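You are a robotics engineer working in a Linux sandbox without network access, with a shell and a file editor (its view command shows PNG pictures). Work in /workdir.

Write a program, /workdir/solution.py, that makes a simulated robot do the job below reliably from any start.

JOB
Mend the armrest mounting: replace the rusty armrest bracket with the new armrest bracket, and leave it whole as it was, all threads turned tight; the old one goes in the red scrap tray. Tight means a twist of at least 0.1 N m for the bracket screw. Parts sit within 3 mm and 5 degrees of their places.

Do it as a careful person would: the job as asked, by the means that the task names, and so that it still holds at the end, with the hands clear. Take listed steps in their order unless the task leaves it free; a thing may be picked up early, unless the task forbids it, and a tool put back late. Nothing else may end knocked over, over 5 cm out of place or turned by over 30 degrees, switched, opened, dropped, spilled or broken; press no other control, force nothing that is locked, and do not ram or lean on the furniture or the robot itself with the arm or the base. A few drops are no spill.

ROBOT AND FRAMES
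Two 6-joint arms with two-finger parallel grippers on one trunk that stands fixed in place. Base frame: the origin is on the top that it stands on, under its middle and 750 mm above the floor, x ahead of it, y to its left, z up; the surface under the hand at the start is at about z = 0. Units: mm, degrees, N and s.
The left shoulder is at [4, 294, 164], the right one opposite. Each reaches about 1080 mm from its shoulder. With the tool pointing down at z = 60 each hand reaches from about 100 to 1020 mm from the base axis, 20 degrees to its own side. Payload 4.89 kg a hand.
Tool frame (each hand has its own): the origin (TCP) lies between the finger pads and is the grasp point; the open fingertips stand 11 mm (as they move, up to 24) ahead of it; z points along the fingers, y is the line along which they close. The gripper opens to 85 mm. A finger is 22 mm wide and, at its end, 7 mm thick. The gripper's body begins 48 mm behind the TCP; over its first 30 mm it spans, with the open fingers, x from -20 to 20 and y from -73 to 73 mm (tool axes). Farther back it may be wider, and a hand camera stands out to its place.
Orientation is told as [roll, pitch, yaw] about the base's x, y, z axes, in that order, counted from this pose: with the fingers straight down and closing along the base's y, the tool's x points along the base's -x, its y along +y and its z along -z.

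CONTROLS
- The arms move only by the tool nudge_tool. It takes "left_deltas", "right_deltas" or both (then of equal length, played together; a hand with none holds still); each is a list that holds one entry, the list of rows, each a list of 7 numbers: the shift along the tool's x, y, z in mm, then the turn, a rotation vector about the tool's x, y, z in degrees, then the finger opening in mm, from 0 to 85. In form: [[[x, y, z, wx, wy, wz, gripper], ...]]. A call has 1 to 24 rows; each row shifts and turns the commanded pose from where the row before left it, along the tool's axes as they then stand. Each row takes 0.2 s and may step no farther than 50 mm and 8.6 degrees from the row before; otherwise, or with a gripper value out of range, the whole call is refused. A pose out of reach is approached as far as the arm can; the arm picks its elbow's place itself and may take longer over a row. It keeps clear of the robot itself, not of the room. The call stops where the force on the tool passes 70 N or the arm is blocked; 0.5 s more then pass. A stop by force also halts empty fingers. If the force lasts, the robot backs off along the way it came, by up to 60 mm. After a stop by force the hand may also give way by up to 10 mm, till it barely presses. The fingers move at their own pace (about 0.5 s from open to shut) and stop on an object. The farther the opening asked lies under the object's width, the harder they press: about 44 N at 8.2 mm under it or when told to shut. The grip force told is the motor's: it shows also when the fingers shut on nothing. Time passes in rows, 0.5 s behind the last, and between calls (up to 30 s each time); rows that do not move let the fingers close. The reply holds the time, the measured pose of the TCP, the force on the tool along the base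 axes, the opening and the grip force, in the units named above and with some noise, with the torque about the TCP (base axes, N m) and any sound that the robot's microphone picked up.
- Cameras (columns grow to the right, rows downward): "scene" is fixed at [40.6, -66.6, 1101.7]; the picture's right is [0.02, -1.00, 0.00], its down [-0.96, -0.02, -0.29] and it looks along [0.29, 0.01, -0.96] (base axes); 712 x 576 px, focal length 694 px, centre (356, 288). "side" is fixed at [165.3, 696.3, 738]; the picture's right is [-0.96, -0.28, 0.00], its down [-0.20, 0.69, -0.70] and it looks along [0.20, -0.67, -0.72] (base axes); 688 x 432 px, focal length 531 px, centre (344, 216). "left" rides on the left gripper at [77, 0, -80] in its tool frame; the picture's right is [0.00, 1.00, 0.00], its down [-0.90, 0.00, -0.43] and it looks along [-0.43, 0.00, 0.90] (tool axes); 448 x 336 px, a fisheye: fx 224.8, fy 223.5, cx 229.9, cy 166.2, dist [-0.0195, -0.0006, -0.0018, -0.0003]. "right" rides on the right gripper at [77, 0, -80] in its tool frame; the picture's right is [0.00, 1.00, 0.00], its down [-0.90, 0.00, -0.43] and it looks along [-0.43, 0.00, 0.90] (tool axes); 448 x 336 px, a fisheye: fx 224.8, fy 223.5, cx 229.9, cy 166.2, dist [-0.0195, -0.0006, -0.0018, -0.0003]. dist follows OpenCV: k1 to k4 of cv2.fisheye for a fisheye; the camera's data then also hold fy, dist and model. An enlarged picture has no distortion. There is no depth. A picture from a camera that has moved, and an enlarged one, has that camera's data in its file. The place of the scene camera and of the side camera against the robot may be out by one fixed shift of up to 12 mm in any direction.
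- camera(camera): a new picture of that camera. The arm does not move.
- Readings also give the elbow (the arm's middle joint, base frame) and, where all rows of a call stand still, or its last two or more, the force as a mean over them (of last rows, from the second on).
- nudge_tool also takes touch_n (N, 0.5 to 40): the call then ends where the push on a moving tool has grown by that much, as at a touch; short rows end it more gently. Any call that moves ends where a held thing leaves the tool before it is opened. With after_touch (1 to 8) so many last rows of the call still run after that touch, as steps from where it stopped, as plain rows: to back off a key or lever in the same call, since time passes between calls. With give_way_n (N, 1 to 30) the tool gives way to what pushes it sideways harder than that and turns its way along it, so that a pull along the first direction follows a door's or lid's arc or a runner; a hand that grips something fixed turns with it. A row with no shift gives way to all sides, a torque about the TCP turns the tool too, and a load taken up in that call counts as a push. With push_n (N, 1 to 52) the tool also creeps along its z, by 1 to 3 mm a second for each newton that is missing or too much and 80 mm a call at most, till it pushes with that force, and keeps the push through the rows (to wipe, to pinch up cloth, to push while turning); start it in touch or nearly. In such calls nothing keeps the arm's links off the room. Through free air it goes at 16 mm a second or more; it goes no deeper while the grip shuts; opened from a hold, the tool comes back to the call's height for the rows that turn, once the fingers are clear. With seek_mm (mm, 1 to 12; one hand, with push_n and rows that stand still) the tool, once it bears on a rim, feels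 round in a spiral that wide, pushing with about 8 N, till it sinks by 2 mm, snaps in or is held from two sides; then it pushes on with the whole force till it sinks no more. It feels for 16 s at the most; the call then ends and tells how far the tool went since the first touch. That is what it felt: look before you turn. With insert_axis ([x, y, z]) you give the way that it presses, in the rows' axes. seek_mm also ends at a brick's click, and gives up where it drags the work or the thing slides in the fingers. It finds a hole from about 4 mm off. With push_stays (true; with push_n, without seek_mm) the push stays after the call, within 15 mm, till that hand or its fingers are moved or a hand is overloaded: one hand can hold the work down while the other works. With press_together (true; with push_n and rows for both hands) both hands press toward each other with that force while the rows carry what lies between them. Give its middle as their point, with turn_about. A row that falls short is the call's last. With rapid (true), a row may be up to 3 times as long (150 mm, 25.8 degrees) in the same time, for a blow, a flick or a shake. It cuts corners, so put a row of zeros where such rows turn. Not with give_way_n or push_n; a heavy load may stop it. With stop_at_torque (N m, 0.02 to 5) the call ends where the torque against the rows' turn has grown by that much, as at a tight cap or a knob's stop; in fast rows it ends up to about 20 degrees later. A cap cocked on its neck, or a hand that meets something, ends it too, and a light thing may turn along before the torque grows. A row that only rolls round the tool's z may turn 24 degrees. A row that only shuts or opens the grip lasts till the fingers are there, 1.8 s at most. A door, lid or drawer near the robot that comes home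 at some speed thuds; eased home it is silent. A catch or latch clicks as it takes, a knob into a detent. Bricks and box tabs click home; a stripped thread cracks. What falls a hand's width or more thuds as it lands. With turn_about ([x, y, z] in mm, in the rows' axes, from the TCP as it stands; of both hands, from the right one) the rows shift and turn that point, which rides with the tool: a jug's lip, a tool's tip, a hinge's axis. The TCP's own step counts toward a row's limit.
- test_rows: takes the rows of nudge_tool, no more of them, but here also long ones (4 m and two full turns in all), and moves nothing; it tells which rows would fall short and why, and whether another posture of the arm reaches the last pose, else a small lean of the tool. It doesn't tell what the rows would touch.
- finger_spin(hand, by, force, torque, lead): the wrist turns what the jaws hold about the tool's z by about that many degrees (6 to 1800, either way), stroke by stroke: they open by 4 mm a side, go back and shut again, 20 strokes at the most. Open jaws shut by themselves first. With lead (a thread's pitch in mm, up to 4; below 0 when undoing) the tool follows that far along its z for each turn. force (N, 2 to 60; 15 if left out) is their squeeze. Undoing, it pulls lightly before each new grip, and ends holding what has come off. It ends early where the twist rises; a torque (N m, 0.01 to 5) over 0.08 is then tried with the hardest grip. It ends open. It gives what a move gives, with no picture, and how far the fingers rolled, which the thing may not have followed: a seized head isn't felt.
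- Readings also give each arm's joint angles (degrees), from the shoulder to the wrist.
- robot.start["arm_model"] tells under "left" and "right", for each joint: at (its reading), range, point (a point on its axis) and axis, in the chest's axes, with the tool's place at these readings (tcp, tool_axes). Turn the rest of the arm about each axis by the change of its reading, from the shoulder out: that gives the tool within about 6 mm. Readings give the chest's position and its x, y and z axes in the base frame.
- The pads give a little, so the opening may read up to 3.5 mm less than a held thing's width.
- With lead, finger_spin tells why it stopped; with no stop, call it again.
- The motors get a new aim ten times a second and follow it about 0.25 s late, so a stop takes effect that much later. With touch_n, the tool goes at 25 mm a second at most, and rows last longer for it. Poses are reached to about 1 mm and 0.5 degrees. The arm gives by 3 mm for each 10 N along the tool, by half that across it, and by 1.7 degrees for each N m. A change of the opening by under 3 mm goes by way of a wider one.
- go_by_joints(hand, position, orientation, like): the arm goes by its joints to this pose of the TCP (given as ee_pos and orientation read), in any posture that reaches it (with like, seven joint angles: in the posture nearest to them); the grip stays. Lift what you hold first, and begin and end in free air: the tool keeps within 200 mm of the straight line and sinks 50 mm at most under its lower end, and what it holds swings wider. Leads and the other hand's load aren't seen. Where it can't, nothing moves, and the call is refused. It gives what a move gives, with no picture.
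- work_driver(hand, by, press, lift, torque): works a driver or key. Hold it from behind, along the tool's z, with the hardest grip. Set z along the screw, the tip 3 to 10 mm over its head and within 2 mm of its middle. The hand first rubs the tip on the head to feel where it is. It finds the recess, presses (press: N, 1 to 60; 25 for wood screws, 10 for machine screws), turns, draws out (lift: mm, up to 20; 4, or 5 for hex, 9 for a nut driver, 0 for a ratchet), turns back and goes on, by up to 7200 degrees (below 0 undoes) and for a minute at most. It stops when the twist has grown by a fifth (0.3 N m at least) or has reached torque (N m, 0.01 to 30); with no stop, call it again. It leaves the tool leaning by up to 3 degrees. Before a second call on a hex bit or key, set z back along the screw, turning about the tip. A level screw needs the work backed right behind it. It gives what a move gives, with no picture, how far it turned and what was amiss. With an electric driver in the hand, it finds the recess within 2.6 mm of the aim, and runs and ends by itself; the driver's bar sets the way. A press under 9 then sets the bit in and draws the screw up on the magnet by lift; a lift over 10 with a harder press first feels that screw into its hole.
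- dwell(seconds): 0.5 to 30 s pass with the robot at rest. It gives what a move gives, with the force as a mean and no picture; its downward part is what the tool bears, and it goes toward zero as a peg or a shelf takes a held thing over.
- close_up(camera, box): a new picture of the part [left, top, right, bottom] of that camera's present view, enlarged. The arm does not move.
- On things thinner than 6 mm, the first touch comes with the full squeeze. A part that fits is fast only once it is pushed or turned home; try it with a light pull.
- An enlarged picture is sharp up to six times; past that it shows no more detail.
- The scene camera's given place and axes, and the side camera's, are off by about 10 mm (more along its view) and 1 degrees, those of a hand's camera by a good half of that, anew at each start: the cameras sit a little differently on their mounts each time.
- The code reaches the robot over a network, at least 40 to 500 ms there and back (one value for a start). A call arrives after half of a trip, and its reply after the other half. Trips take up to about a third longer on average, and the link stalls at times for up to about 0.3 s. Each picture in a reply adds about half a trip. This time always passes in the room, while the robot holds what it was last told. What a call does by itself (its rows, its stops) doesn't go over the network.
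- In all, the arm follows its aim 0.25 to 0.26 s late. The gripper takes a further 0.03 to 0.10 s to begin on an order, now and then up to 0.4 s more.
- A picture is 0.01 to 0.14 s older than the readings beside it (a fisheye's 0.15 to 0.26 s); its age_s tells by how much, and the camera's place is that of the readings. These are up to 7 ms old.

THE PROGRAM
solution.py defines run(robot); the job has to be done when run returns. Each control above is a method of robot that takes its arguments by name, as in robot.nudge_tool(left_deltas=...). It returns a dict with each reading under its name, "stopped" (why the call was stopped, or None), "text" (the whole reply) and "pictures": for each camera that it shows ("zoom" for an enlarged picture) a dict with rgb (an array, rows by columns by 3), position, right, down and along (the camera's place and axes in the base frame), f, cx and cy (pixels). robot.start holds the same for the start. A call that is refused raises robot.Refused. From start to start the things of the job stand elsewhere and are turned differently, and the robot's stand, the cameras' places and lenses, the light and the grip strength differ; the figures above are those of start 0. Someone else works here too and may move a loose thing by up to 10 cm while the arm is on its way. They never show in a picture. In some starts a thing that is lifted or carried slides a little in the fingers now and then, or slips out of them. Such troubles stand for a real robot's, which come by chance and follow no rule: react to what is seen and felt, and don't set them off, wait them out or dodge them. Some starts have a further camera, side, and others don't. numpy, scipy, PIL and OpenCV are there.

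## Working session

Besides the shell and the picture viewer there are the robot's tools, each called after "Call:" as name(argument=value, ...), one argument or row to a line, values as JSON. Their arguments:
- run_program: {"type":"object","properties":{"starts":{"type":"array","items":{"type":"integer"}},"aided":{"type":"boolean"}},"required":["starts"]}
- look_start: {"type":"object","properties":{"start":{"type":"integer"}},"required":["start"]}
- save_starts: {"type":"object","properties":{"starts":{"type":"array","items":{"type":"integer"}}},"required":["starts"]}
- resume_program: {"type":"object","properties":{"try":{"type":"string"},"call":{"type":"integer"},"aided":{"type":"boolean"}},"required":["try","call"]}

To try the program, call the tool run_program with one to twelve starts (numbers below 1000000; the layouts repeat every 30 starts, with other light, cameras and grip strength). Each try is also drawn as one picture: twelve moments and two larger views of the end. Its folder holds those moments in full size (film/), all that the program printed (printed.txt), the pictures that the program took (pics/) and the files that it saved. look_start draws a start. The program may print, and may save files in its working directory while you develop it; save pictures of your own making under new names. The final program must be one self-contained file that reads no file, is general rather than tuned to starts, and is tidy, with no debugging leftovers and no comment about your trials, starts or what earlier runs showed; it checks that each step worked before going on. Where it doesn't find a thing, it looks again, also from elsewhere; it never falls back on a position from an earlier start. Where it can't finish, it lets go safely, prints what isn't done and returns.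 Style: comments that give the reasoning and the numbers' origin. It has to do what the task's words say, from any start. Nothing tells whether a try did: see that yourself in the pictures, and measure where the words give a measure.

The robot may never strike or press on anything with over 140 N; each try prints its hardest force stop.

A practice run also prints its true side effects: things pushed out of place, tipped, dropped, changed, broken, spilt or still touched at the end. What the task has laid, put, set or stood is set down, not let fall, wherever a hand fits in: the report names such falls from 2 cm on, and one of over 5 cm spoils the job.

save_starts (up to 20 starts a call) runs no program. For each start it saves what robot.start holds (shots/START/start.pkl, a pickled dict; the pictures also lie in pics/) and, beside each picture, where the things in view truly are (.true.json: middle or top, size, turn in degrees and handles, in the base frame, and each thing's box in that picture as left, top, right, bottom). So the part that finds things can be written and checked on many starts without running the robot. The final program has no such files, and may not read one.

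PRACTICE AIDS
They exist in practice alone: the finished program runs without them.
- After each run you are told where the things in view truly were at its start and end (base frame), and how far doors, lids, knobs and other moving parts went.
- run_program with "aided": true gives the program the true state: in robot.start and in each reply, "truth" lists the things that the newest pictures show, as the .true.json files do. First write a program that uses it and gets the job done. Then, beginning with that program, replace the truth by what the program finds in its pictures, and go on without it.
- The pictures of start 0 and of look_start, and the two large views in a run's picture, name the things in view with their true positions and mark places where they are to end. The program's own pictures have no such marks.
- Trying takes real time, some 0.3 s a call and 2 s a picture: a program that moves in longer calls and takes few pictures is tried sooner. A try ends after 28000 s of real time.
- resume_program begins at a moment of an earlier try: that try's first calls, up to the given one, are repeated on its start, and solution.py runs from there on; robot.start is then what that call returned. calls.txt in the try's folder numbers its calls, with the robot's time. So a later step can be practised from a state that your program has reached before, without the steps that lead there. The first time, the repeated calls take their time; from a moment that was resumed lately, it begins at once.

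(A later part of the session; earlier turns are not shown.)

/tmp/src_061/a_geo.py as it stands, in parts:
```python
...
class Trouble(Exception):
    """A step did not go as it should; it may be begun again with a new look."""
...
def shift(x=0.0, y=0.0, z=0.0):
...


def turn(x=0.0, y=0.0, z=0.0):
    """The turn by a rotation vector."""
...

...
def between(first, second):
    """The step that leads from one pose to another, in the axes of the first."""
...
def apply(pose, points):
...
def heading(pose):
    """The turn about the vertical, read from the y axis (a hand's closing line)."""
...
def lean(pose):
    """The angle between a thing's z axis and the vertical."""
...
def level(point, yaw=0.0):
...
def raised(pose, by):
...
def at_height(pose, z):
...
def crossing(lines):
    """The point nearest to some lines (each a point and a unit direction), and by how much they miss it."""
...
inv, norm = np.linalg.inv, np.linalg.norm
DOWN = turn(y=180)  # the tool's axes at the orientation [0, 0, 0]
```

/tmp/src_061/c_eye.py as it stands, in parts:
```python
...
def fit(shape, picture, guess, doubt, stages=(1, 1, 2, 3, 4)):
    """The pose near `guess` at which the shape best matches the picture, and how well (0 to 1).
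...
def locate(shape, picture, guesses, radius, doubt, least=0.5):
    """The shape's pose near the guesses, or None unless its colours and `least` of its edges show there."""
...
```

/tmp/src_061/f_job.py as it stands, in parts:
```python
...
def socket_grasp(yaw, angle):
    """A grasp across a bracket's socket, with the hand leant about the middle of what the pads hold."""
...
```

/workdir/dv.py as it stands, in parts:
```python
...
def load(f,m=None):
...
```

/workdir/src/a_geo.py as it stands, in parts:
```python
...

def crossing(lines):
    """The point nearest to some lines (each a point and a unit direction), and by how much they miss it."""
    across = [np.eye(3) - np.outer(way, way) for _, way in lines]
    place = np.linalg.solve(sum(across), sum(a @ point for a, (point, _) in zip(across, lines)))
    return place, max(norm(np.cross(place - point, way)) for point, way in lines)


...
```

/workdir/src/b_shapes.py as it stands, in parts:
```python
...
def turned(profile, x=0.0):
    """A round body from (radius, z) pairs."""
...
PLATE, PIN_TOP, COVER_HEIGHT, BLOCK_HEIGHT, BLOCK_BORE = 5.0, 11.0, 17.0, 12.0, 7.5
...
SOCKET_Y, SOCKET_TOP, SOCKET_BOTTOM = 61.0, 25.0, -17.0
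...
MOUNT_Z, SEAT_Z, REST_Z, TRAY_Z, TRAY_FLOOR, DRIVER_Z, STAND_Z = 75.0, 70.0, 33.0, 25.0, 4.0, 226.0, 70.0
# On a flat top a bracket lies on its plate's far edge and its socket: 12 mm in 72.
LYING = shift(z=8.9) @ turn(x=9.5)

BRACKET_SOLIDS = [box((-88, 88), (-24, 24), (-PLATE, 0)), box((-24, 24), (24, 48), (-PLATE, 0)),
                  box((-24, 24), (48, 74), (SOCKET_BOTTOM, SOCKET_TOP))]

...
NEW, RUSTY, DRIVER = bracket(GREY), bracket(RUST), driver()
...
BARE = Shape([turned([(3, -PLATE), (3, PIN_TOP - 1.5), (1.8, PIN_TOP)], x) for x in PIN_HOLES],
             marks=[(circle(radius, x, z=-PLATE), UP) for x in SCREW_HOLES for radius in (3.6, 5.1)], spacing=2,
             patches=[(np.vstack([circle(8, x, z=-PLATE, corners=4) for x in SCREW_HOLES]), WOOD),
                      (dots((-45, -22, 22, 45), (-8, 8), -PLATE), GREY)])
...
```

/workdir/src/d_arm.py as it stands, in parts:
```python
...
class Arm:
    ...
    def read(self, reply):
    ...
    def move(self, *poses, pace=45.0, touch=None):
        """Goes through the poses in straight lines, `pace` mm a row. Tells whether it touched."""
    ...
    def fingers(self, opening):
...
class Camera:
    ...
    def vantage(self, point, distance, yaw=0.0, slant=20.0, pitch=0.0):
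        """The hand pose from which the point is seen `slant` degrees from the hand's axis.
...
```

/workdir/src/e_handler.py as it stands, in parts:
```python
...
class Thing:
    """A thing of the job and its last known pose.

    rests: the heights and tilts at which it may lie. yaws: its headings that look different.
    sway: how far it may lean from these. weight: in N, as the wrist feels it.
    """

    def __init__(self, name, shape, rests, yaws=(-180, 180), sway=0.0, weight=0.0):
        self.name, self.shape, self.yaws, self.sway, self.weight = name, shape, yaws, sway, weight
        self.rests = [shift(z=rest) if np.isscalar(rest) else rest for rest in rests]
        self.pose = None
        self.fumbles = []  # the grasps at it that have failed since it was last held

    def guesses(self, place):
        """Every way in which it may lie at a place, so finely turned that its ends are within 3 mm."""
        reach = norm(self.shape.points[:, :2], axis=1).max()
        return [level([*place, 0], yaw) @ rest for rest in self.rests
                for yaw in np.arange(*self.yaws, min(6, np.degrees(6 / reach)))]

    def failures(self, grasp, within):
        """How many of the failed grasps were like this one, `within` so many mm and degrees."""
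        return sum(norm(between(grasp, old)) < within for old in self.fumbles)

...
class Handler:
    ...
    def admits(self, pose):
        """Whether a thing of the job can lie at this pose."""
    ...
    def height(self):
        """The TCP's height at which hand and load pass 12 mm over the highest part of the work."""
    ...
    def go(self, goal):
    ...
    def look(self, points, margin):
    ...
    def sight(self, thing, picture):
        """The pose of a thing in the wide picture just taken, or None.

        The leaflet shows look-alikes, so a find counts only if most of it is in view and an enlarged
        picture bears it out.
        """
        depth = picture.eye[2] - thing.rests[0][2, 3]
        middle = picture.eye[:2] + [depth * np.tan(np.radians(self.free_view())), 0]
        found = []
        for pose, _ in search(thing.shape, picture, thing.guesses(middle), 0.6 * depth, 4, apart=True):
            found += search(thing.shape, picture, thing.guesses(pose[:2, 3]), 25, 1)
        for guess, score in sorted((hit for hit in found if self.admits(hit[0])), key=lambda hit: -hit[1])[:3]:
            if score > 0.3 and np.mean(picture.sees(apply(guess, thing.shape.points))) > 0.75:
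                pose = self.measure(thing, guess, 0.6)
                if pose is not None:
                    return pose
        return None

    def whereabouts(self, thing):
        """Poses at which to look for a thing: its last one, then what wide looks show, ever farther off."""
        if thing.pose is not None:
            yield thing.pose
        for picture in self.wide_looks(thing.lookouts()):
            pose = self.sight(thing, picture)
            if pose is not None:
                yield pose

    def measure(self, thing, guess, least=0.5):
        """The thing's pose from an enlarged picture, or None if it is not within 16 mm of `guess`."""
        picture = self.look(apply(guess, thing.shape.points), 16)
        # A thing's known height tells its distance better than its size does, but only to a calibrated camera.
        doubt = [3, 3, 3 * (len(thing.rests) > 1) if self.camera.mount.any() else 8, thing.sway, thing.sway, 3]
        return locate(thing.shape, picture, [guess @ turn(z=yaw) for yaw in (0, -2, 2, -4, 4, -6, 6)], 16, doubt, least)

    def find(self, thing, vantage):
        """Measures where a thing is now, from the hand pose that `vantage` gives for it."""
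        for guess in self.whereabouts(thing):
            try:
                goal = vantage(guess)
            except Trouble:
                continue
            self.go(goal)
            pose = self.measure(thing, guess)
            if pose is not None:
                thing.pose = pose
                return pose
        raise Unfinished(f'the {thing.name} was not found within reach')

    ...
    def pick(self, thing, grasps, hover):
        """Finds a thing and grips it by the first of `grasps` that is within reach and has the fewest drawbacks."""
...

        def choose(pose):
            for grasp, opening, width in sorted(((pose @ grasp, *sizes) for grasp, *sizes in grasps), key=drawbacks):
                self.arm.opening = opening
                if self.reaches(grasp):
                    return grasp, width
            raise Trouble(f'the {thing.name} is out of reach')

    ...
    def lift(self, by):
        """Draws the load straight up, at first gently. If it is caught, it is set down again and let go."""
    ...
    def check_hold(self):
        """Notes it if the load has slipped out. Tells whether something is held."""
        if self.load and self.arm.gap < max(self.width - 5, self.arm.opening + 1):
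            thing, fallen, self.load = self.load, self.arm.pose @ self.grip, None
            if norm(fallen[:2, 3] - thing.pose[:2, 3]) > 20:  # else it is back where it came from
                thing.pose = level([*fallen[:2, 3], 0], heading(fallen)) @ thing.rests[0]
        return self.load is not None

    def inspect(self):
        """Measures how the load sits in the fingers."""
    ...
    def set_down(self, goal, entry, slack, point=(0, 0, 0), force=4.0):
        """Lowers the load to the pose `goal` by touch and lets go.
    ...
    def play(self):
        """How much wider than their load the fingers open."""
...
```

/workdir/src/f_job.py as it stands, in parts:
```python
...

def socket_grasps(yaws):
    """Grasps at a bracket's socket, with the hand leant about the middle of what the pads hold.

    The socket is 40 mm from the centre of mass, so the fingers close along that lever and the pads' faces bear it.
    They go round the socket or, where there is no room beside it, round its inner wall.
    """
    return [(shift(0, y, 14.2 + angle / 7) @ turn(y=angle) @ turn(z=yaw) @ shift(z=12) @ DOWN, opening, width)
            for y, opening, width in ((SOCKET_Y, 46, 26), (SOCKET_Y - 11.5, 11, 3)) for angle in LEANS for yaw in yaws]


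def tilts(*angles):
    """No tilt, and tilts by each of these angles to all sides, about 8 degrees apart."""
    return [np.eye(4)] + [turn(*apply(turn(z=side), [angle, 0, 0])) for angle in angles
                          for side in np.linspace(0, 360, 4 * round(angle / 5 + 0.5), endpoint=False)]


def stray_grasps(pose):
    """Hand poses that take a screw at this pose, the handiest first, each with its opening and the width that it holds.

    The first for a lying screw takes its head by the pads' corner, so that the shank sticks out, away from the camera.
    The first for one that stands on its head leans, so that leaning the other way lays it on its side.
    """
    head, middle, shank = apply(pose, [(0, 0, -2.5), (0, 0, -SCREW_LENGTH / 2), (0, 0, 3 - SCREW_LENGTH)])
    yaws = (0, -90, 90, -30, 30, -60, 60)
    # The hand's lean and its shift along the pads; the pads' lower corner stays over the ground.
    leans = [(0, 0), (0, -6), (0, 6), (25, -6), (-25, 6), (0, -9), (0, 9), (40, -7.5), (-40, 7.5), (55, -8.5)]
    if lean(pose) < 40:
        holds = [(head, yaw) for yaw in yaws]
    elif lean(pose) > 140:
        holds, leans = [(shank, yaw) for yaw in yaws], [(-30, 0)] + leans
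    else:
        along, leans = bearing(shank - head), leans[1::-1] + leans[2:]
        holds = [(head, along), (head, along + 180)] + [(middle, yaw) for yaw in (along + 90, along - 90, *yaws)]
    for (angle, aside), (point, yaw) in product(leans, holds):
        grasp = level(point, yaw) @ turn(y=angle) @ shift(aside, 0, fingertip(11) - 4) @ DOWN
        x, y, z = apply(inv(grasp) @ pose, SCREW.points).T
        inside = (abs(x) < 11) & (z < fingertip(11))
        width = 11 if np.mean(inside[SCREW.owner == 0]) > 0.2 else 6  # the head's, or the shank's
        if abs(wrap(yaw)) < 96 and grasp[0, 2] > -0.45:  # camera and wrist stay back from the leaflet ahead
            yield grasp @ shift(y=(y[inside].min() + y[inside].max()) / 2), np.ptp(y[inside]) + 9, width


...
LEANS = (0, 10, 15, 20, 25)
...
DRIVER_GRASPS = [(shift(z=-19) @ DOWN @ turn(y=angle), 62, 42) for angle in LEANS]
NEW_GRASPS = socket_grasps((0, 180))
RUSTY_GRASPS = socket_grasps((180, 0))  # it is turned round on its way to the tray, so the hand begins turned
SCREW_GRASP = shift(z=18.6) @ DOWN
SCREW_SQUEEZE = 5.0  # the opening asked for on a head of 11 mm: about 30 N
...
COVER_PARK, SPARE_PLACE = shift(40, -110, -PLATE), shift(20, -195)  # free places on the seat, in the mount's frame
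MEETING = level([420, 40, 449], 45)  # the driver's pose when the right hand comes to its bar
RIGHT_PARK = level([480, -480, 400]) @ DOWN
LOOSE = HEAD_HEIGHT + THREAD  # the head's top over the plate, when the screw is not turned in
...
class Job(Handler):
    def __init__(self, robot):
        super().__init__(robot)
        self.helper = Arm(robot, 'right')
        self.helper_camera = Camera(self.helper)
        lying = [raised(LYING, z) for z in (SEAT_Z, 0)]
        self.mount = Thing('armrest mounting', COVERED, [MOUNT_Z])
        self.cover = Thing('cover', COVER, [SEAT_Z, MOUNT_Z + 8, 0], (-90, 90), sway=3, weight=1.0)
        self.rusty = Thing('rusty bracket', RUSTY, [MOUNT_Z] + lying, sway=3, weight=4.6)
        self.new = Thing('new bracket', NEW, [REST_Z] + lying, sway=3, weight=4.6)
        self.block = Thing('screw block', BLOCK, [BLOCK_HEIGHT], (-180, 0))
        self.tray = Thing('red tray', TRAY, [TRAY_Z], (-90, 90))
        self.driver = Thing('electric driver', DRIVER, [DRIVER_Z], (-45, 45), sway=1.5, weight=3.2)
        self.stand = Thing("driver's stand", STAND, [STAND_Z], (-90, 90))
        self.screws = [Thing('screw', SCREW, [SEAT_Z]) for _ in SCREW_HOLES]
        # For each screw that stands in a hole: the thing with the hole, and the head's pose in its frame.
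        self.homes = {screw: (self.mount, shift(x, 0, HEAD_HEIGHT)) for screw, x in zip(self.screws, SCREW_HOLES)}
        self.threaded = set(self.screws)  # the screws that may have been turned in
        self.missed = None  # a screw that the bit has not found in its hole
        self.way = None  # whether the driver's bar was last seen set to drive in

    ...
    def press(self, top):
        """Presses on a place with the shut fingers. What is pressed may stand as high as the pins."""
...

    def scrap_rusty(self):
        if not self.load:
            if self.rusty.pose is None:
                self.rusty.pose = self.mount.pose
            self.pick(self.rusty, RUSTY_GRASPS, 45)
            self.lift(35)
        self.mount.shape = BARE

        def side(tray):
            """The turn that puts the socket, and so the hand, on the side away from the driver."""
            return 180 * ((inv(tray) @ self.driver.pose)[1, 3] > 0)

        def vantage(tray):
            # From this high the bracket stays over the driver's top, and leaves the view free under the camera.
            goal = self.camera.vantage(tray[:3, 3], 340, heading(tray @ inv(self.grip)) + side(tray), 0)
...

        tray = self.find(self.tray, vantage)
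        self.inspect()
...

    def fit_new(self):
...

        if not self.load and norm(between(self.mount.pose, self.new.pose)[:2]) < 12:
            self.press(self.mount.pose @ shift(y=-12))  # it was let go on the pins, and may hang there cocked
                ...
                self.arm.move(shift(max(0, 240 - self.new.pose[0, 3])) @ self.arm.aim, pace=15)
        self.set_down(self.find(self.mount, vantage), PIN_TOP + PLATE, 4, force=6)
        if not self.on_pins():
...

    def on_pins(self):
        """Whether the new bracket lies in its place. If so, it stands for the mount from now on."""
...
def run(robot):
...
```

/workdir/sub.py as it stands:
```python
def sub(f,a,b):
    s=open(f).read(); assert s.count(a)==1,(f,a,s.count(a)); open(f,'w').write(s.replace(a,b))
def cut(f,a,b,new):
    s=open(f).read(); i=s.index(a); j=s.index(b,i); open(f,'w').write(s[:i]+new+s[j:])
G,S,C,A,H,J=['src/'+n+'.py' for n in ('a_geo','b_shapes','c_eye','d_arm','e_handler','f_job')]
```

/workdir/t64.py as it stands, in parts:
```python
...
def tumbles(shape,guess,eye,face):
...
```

```bash
cd /workdir && cat > /tmp/e.py <<'EOF'
from sub import *
# tilts moves to the pose helpers
s=open(J).read(); i=s.index('def tilts('); j=s.index('def stray_grasps'); T=s[i:j]; open(J,'w').write(s[:i]+s[j:])
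sub(G, 'def crossing(lines):', T+'def crossing(lines):')
sub(S, '''LYING = shift(z=8.9) @ turn(x=9.5)
''', '''LYING = shift(z=8.9) @ turn(x=9.5)
# Face down it has the same outline; only its socket stands 13 mm lower over the plate.
FACES = np.eye(4), shift(z=-PLATE) @ turn(y=180)
''')
sub(H, '''    sway: how far it may lean from these. weight: in N, as the wrist feels it.
    """

    def __init__(self, name, shape, rests, yaws=(-180, 180), sway=0.0, weight=0.0):
        self.name, self.shape, self.yaws, self.sway, self.weight = name, shape, yaws, sway, weight
        self.rests = [shift(z=rest) if np.isscalar(rest) else rest for rest in rests]
        self.pose = None
''', '''    sway: how far it may lean from these. weight: in N, as the wrist feels it. faces: which may be up after a fall.
    """

    def __init__(self, name, shape, rests, yaws=(-180, 180), sway=0.0, weight=0.0, faces=FACES[:1]):
        self.name, self.shape, self.yaws, self.sway, self.weight, self.faces = name, shape, yaws, sway, weight, faces
        self.rests = [shift(z=rest) if np.isscalar(rest) else rest for rest in rests]
        self.pose = None
        self.fallen = False  # whether it has ever slipped out of the fingers
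        self.lost = False  # whether `pose` only tells over which place that was
''')
sub(H, '''    def failures(self, grasp, within):''', '''    def tumbles(self, guess, eye):
        """How it may have landed, on the table, the rest or the seat, if from `eye` it looks like `guess`."""
        sight = (eye - guess[:3, 3]) / (eye[2] - guess[2, 3])
        poses = [level(guess[:3, 3], heading(guess) + yaw) @ tilt @ face
                 for face, tilt, yaw in product(self.faces, tilts(12, 24, 36), range(-12, 13, 4))]
        return [shift(*(floor - apply(pose, self.shape.points)[:, 2].min()) * sight) @ pose
                for pose in poses for floor in (0, TRAY_Z, SEAT_Z)]

    def failures(self, grasp, within):''')
sub(H, '''                pose = self.measure(thing, guess, 0.6)
                if pose is not None:
''', '''                pose = self.measure(thing, guess, 0.6, thing.tumbles(guess, picture.eye) if thing.fallen else ())
                if pose is not None and self.admits(pose):
''')
sub(H, '''        if thing.pose is not None:
            yield thing.pose
''', '''        if thing.pose is not None and not thing.lost:
            yield thing.pose
''')
cut(H, '''    def measure(self, thing, guess, least=0.5):''', '''    def find(self''', '''    def measure(self, thing, guess, least=0.5, others=()):
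        """The thing's pose from an enlarged picture, or None if it is not within 16 mm of `guess` or of `others`."""
        picture = self.look(apply(guess, thing.shape.points), 16)
        # A thing's known height tells its distance better than its size does, but only to a calibrated camera.
        doubt = [3, 3, 3 * (len(thing.rests) > 1) if self.camera.mount.any() else 8, thing.sway, thing.sway, 3]
        guesses = [guess @ turn(z=yaw) for yaw in (0, -2, 2, -4, 4, -6, 6)] + list(others)
        pose = locate(thing.shape, picture, guesses, 16, doubt, least)
        if pose is None or not thing.fallen:
            return pose
        return max((fit(thing.shape, picture, pose @ face, doubt) for face in thing.faces), key=lambda hit: hit[1])[0]

''')
sub(H, '''                thing.pose = pose
                return pose
''', '''                thing.pose, thing.lost = pose, False
                return pose
''')
sub(H, '''        def choose(pose):
            for grasp, opening, width in sorted(((pose @ grasp, *sizes) for grasp, *sizes in grasps), key=drawbacks):
''', '''        def choose(pose):
            upper = min((pose @ face for face in thing.faces), key=lean)
            for grasp, opening, width in sorted(((upper @ grasp, *sizes) for grasp, *sizes in grasps), key=drawbacks):
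''')
sub(H, '''            thing, fallen, self.load = self.load, self.arm.pose @ self.grip, None
            if norm(fallen[:2, 3] - thing.pose[:2, 3]) > 20:  # else it is back where it came from
                thing.pose = level([*fallen[:2, 3], 0], heading(fallen)) @ thing.rests[0]
''', '''            thing, last, self.load = self.load, self.arm.pose @ self.grip, None
            thing.fallen, thing.lost = True, norm(last[:2, 3] - thing.pose[:2, 3]) > 20  # else it is back where it was
            if thing.lost:
                thing.pose = level([*last[:2, 3], 0], heading(last)) @ thing.rests[0]
''')
sub(J, "[MOUNT_Z] + lying, sway=3, weight=4.6)", "[MOUNT_Z] + lying, sway=3, weight=4.6, faces=FACES)")
sub(J, "[REST_Z] + lying, sway=3, weight=4.6)", "[REST_Z] + lying, sway=3, weight=4.6, faces=FACES)")
cut(J, '''def socket_grasps(yaws):''', '''def stray_grasps''', '''def socket_grasp(angle, yaw, y=SOCKET_Y):
    """A grasp at a bracket's socket, with the hand leant about the middle of what the pads hold."""
    return shift(0, y, 14.2 + abs(angle) / 7) @ turn(y=angle) @ turn(z=yaw) @ shift(z=12) @ DOWN


''')
sub(J, '''NEW_GRASPS = socket_grasps((0, 180))
RUSTY_GRASPS = socket_grasps((180, 0))  # it is turned round on its way to the tray, so the hand begins turned
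''', '''# A bracket's socket is 40 mm from its centre of mass, so the fingers close along that lever and the pads' faces bear it.
# They go round the socket or, where there is no room beside it, round its inner wall.
HOLDS = (SOCKET_Y, 46, 26), (SOCKET_Y - 11.5, 11, 3)
NEW_GRASPS = [(socket_grasp(angle, yaw, y), *sizes) for y, *sizes in HOLDS for angle in LEANS for yaw in (0, 180)]
# The rusty one is turned round on its way to the tray, so the hand begins turned.
RUSTY_GRASPS = [(socket_grasp(angle, yaw, y), *sizes) for y, *sizes in HOLDS for angle in LEANS for yaw in (180, 0)]
''')
sub(J, '''RIGHT_PARK = level''', '''HANDOVER = level([420, 40, 350], 45) @ turn(y=55) @ DOWN  # the left hand, leant so that the right one comes level
RIGHT_PARK = level''')
cut(J, '''    def scrap_rusty(self):''', '''        self.mount.shape = BARE
''', '''    def take_bracket(self, thing, grasps):
        """Sees to it that a bracket hangs face up in the fingers."""
        for _ in range(3):
            if not self.load:
                self.pick(thing, grasps, 45)
                self.lift(max(35, REST_Z + 40 - thing.pose[2, 3]))
                # Near the arm's foot the shoulder's housing overhangs the plate's end, so the bracket is drawn out.
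                if norm(thing.pose[:2, 3] - self.arm.foot) < 300:
                    self.arm.move(shift(max(0, 240 - thing.pose[0, 3])) @ self.arm.aim, pace=15)
            if lean(DOWN @ self.grip) < 90:
                return
            self.turn_over()
        raise Trouble(f'the {thing.name} has not come face up')

    def turn_over(self):
        """The right hand takes a bracket that is held face down by its socket's free end, and lays it on the seat."""
        arm, helper, thing = self.arm, self.helper, self.load
        self.go(level(HANDOVER[:3, 3], heading(HANDOVER)) @ DOWN)
        arm.move(HANDOVER)
        self.inspect()
        held = arm.pose @ self.grip
        grasp = min((socket_grasp(angle, yaw) for angle in (45, -45) for yaw in (0, 180)),
                    key=lambda grasp: norm(between(HANDOVER @ turn(y=-135), held @ grasp)[3:]))
        places = [self.mount.pose @ SPARE_PLACE @ shift(0, -10, -PLATE) @ turn(z=yaw) @ shift(y=-25) @ LYING
                  for yaw in (0, 180)]
        place = min(places, key=lambda place: abs(heading(place @ grasp)))
        ready, helper.opening = held @ grasp @ shift(z=-100), 46
        helper.move(shift(60, -60, 0) @ ready, ready)
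        try:
            helper.move(held @ grasp, pace=5, touch=8)
            helper.fingers(0)
            if not 22 < helper.gap < 33:
                raise Trouble(f'the right hand has not got hold of the {thing.name}')
            arm.fingers(self.width + self.play())
            thing.pose, self.load = place, None
            arm.move(arm.aim @ shift(z=-60), level(HANDOVER[:3, 3] + [0, 130, 60]) @ DOWN, pace=20)
            helper.move(at_height(place @ grasp, HANDOVER[2, 3]), raised(place @ grasp, 40), pace=25)
            helper.move(raised(place @ grasp, -5), pace=2, touch=6)
        finally:
            helper.fingers(46)
            helper.move(helper.aim @ shift(z=-100), pace=15)
            helper.opening = 85
            helper.move(at_height(helper.aim, RIGHT_PARK[2, 3]), RIGHT_PARK)

    def scrap_rusty(self):
        if self.rusty.pose is None:
            self.rusty.pose = self.mount.pose
        self.take_bracket(self.rusty, RUSTY_GRASPS)
''')
cut(J, '''        if not self.load and norm(between(self.mount.pose, self.new.pose)''', '''        self.set_down(self.find(self.mount, vantage)''', '''        if not (self.load or self.new.lost) and norm(between(self.mount.pose, self.new.pose)[:2]) < 12:
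            self.press(self.mount.pose @ shift(y=-12))  # it was let go on the pins, and may hang there cocked
            if self.on_pins():
                return
        self.take_bracket(self.new, NEW_GRASPS)
        self.go(at_height(vantage(self.mount.pose), self.height()))  # carried low, it has less far to fall
''')
EOF
PYTHONPATH=. python3 /tmp/e.py; awk 'length>120' src/*.py; cat > t65.py <<'EOF'
from dv import *
def job(run):
    LOG=pickle.load(open(f'{run}/log.pkl','rb')); out=[]
    L=[l for l in LOG if l['shape']=='NEW' and l['pose'] is not None and l['radius']==16]
    on=[l for l in L if abs(l['pose'][2,3]-75)<3][:1]; rest=[l for l in L if abs(l['pose'][2,3]-33)<3][-1:]
    for l in rest+on:
        p=load(f"{run}/p{l['n']:03d}.pkl"); out.append('%.2f/%.2f'%tuple(fit(NEW,p,l['pose']@f,[3]*6)[1] for f in FACES))
    return run[-3:]+' '+' '.join(out)
print(' | '.join(job(r) for r in sorted(glob.glob('runs/058_*')+glob.glob('runs/060_*'))))
EOF
python3 t65.py
```

```text
# A bracket's socket is 40 mm from its centre of mass, so the fingers close along that lever and the pads' faces bear it.
308 0.75/0.66 0.91/0.78 | 309 0.87/0.80 0.94/0.83 | 310 0.81/0.75 0.88/0.78 | 311 0.78/0.67 0.91/0.78 | 312 0.79/0.71 0.90/0.77 | 313 0.89/0.80 0.94/0.82 | 314 0.70/0.65 0.87/0.75 | 315 0.94/0.87 0.93/0.82 | 316 0.87/0.83 0.93/0.82 | 317 0.88/0.79 0.92/0.79 | 318 0.81/0.68 0.90/0.77 | 319 0.90/0.82 0.94/0.82 | 330 0.80/0.74 0.90/0.80 | 331 0.82/0.71 0.92/0.78 | 332 0.78/0.75 0.93/0.82 | 337 0.85/0.80 0.94/0.82 | 345 0.85/0.77 0.92/0.81 | 346 0.90/0.85 0.93/0.81 | 351 0.78/0.74 0.93/0.81 | 354 0.89/0.82 0.96/0.85 | 355 0.88/0.80 0.93/0.80 | 356 0.79/0.74 0.92/0.79 | 357 0.87/0.75 0.92/0.81 | 359 0.89/0.81 0.93/0.82
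```

```bash
cd /workdir && ls && wc -l src/*.py && cat mk.sh && awk 'length>120 {print FILENAME": "FNR}' src/*.py
```

```text
M.pkl
M20.pkl
drop.py
dv.py
e1.py
e10.py
e11.py
e12.py
e13.py
e14.py
e2.py
e3.py
e4.py
e5.py
e58.py
e59.py
e6.py
e60.py
e7.py
e8.py
e9.py
f.sh
hooks.py
ik.py
layouts.pkl
lib0.py
mk.sh
mont.py
moved.py
pics
pv.py
runs
rv.py
shots
solution.py
src
start0
sub.py
t1.py
t10.py
t11.py
t12.py
t13.py
t14.py
t15.py
t15b.py
t16.py
t17.py
t18.py
t19.py
t2.py
t20.py
t21.py
t22.py
t23.py
t24.py
t25.py
t26.py
t27.py
t28.py
t29.py
t3.py
t30.py
t31.py
t32.py
t4.py
t5.py
t50.py
t51.py
t52.py
t53.py
t54.pkl
t54.py
t55.py
t58.pkl
t58.py
t59.py
t6.py
t60.py
t61.py
t62.py
t63.py
t64.py
t65.py
t7.py
t8.py
t9.py
v
vis0.py
x1.py
x10.py
x11.py
x12.py
x13.py
x2.py
x3.py
x4.py
x5.py
x6.py
x7.py
x8.py
x9.py
  109 src/a_geo.py
  196 src/b_shapes.py
  289 src/c_eye.py
  167 src/d_arm.py
  331 src/e_handler.py
  685 src/f_job.py
 1777 total
#!/bin/sh
cd /workdir; if [ "$1" = final ]; then cat src/[a-f]_*.py > solution.py; else cat src/[a-f]_*.py hooks.py > solution.py; fi; python3 -m pyflakes solution.py 2>/dev/null; python3 -c "import solution" && wc -l solution.py
src/f_job.py: 41
```

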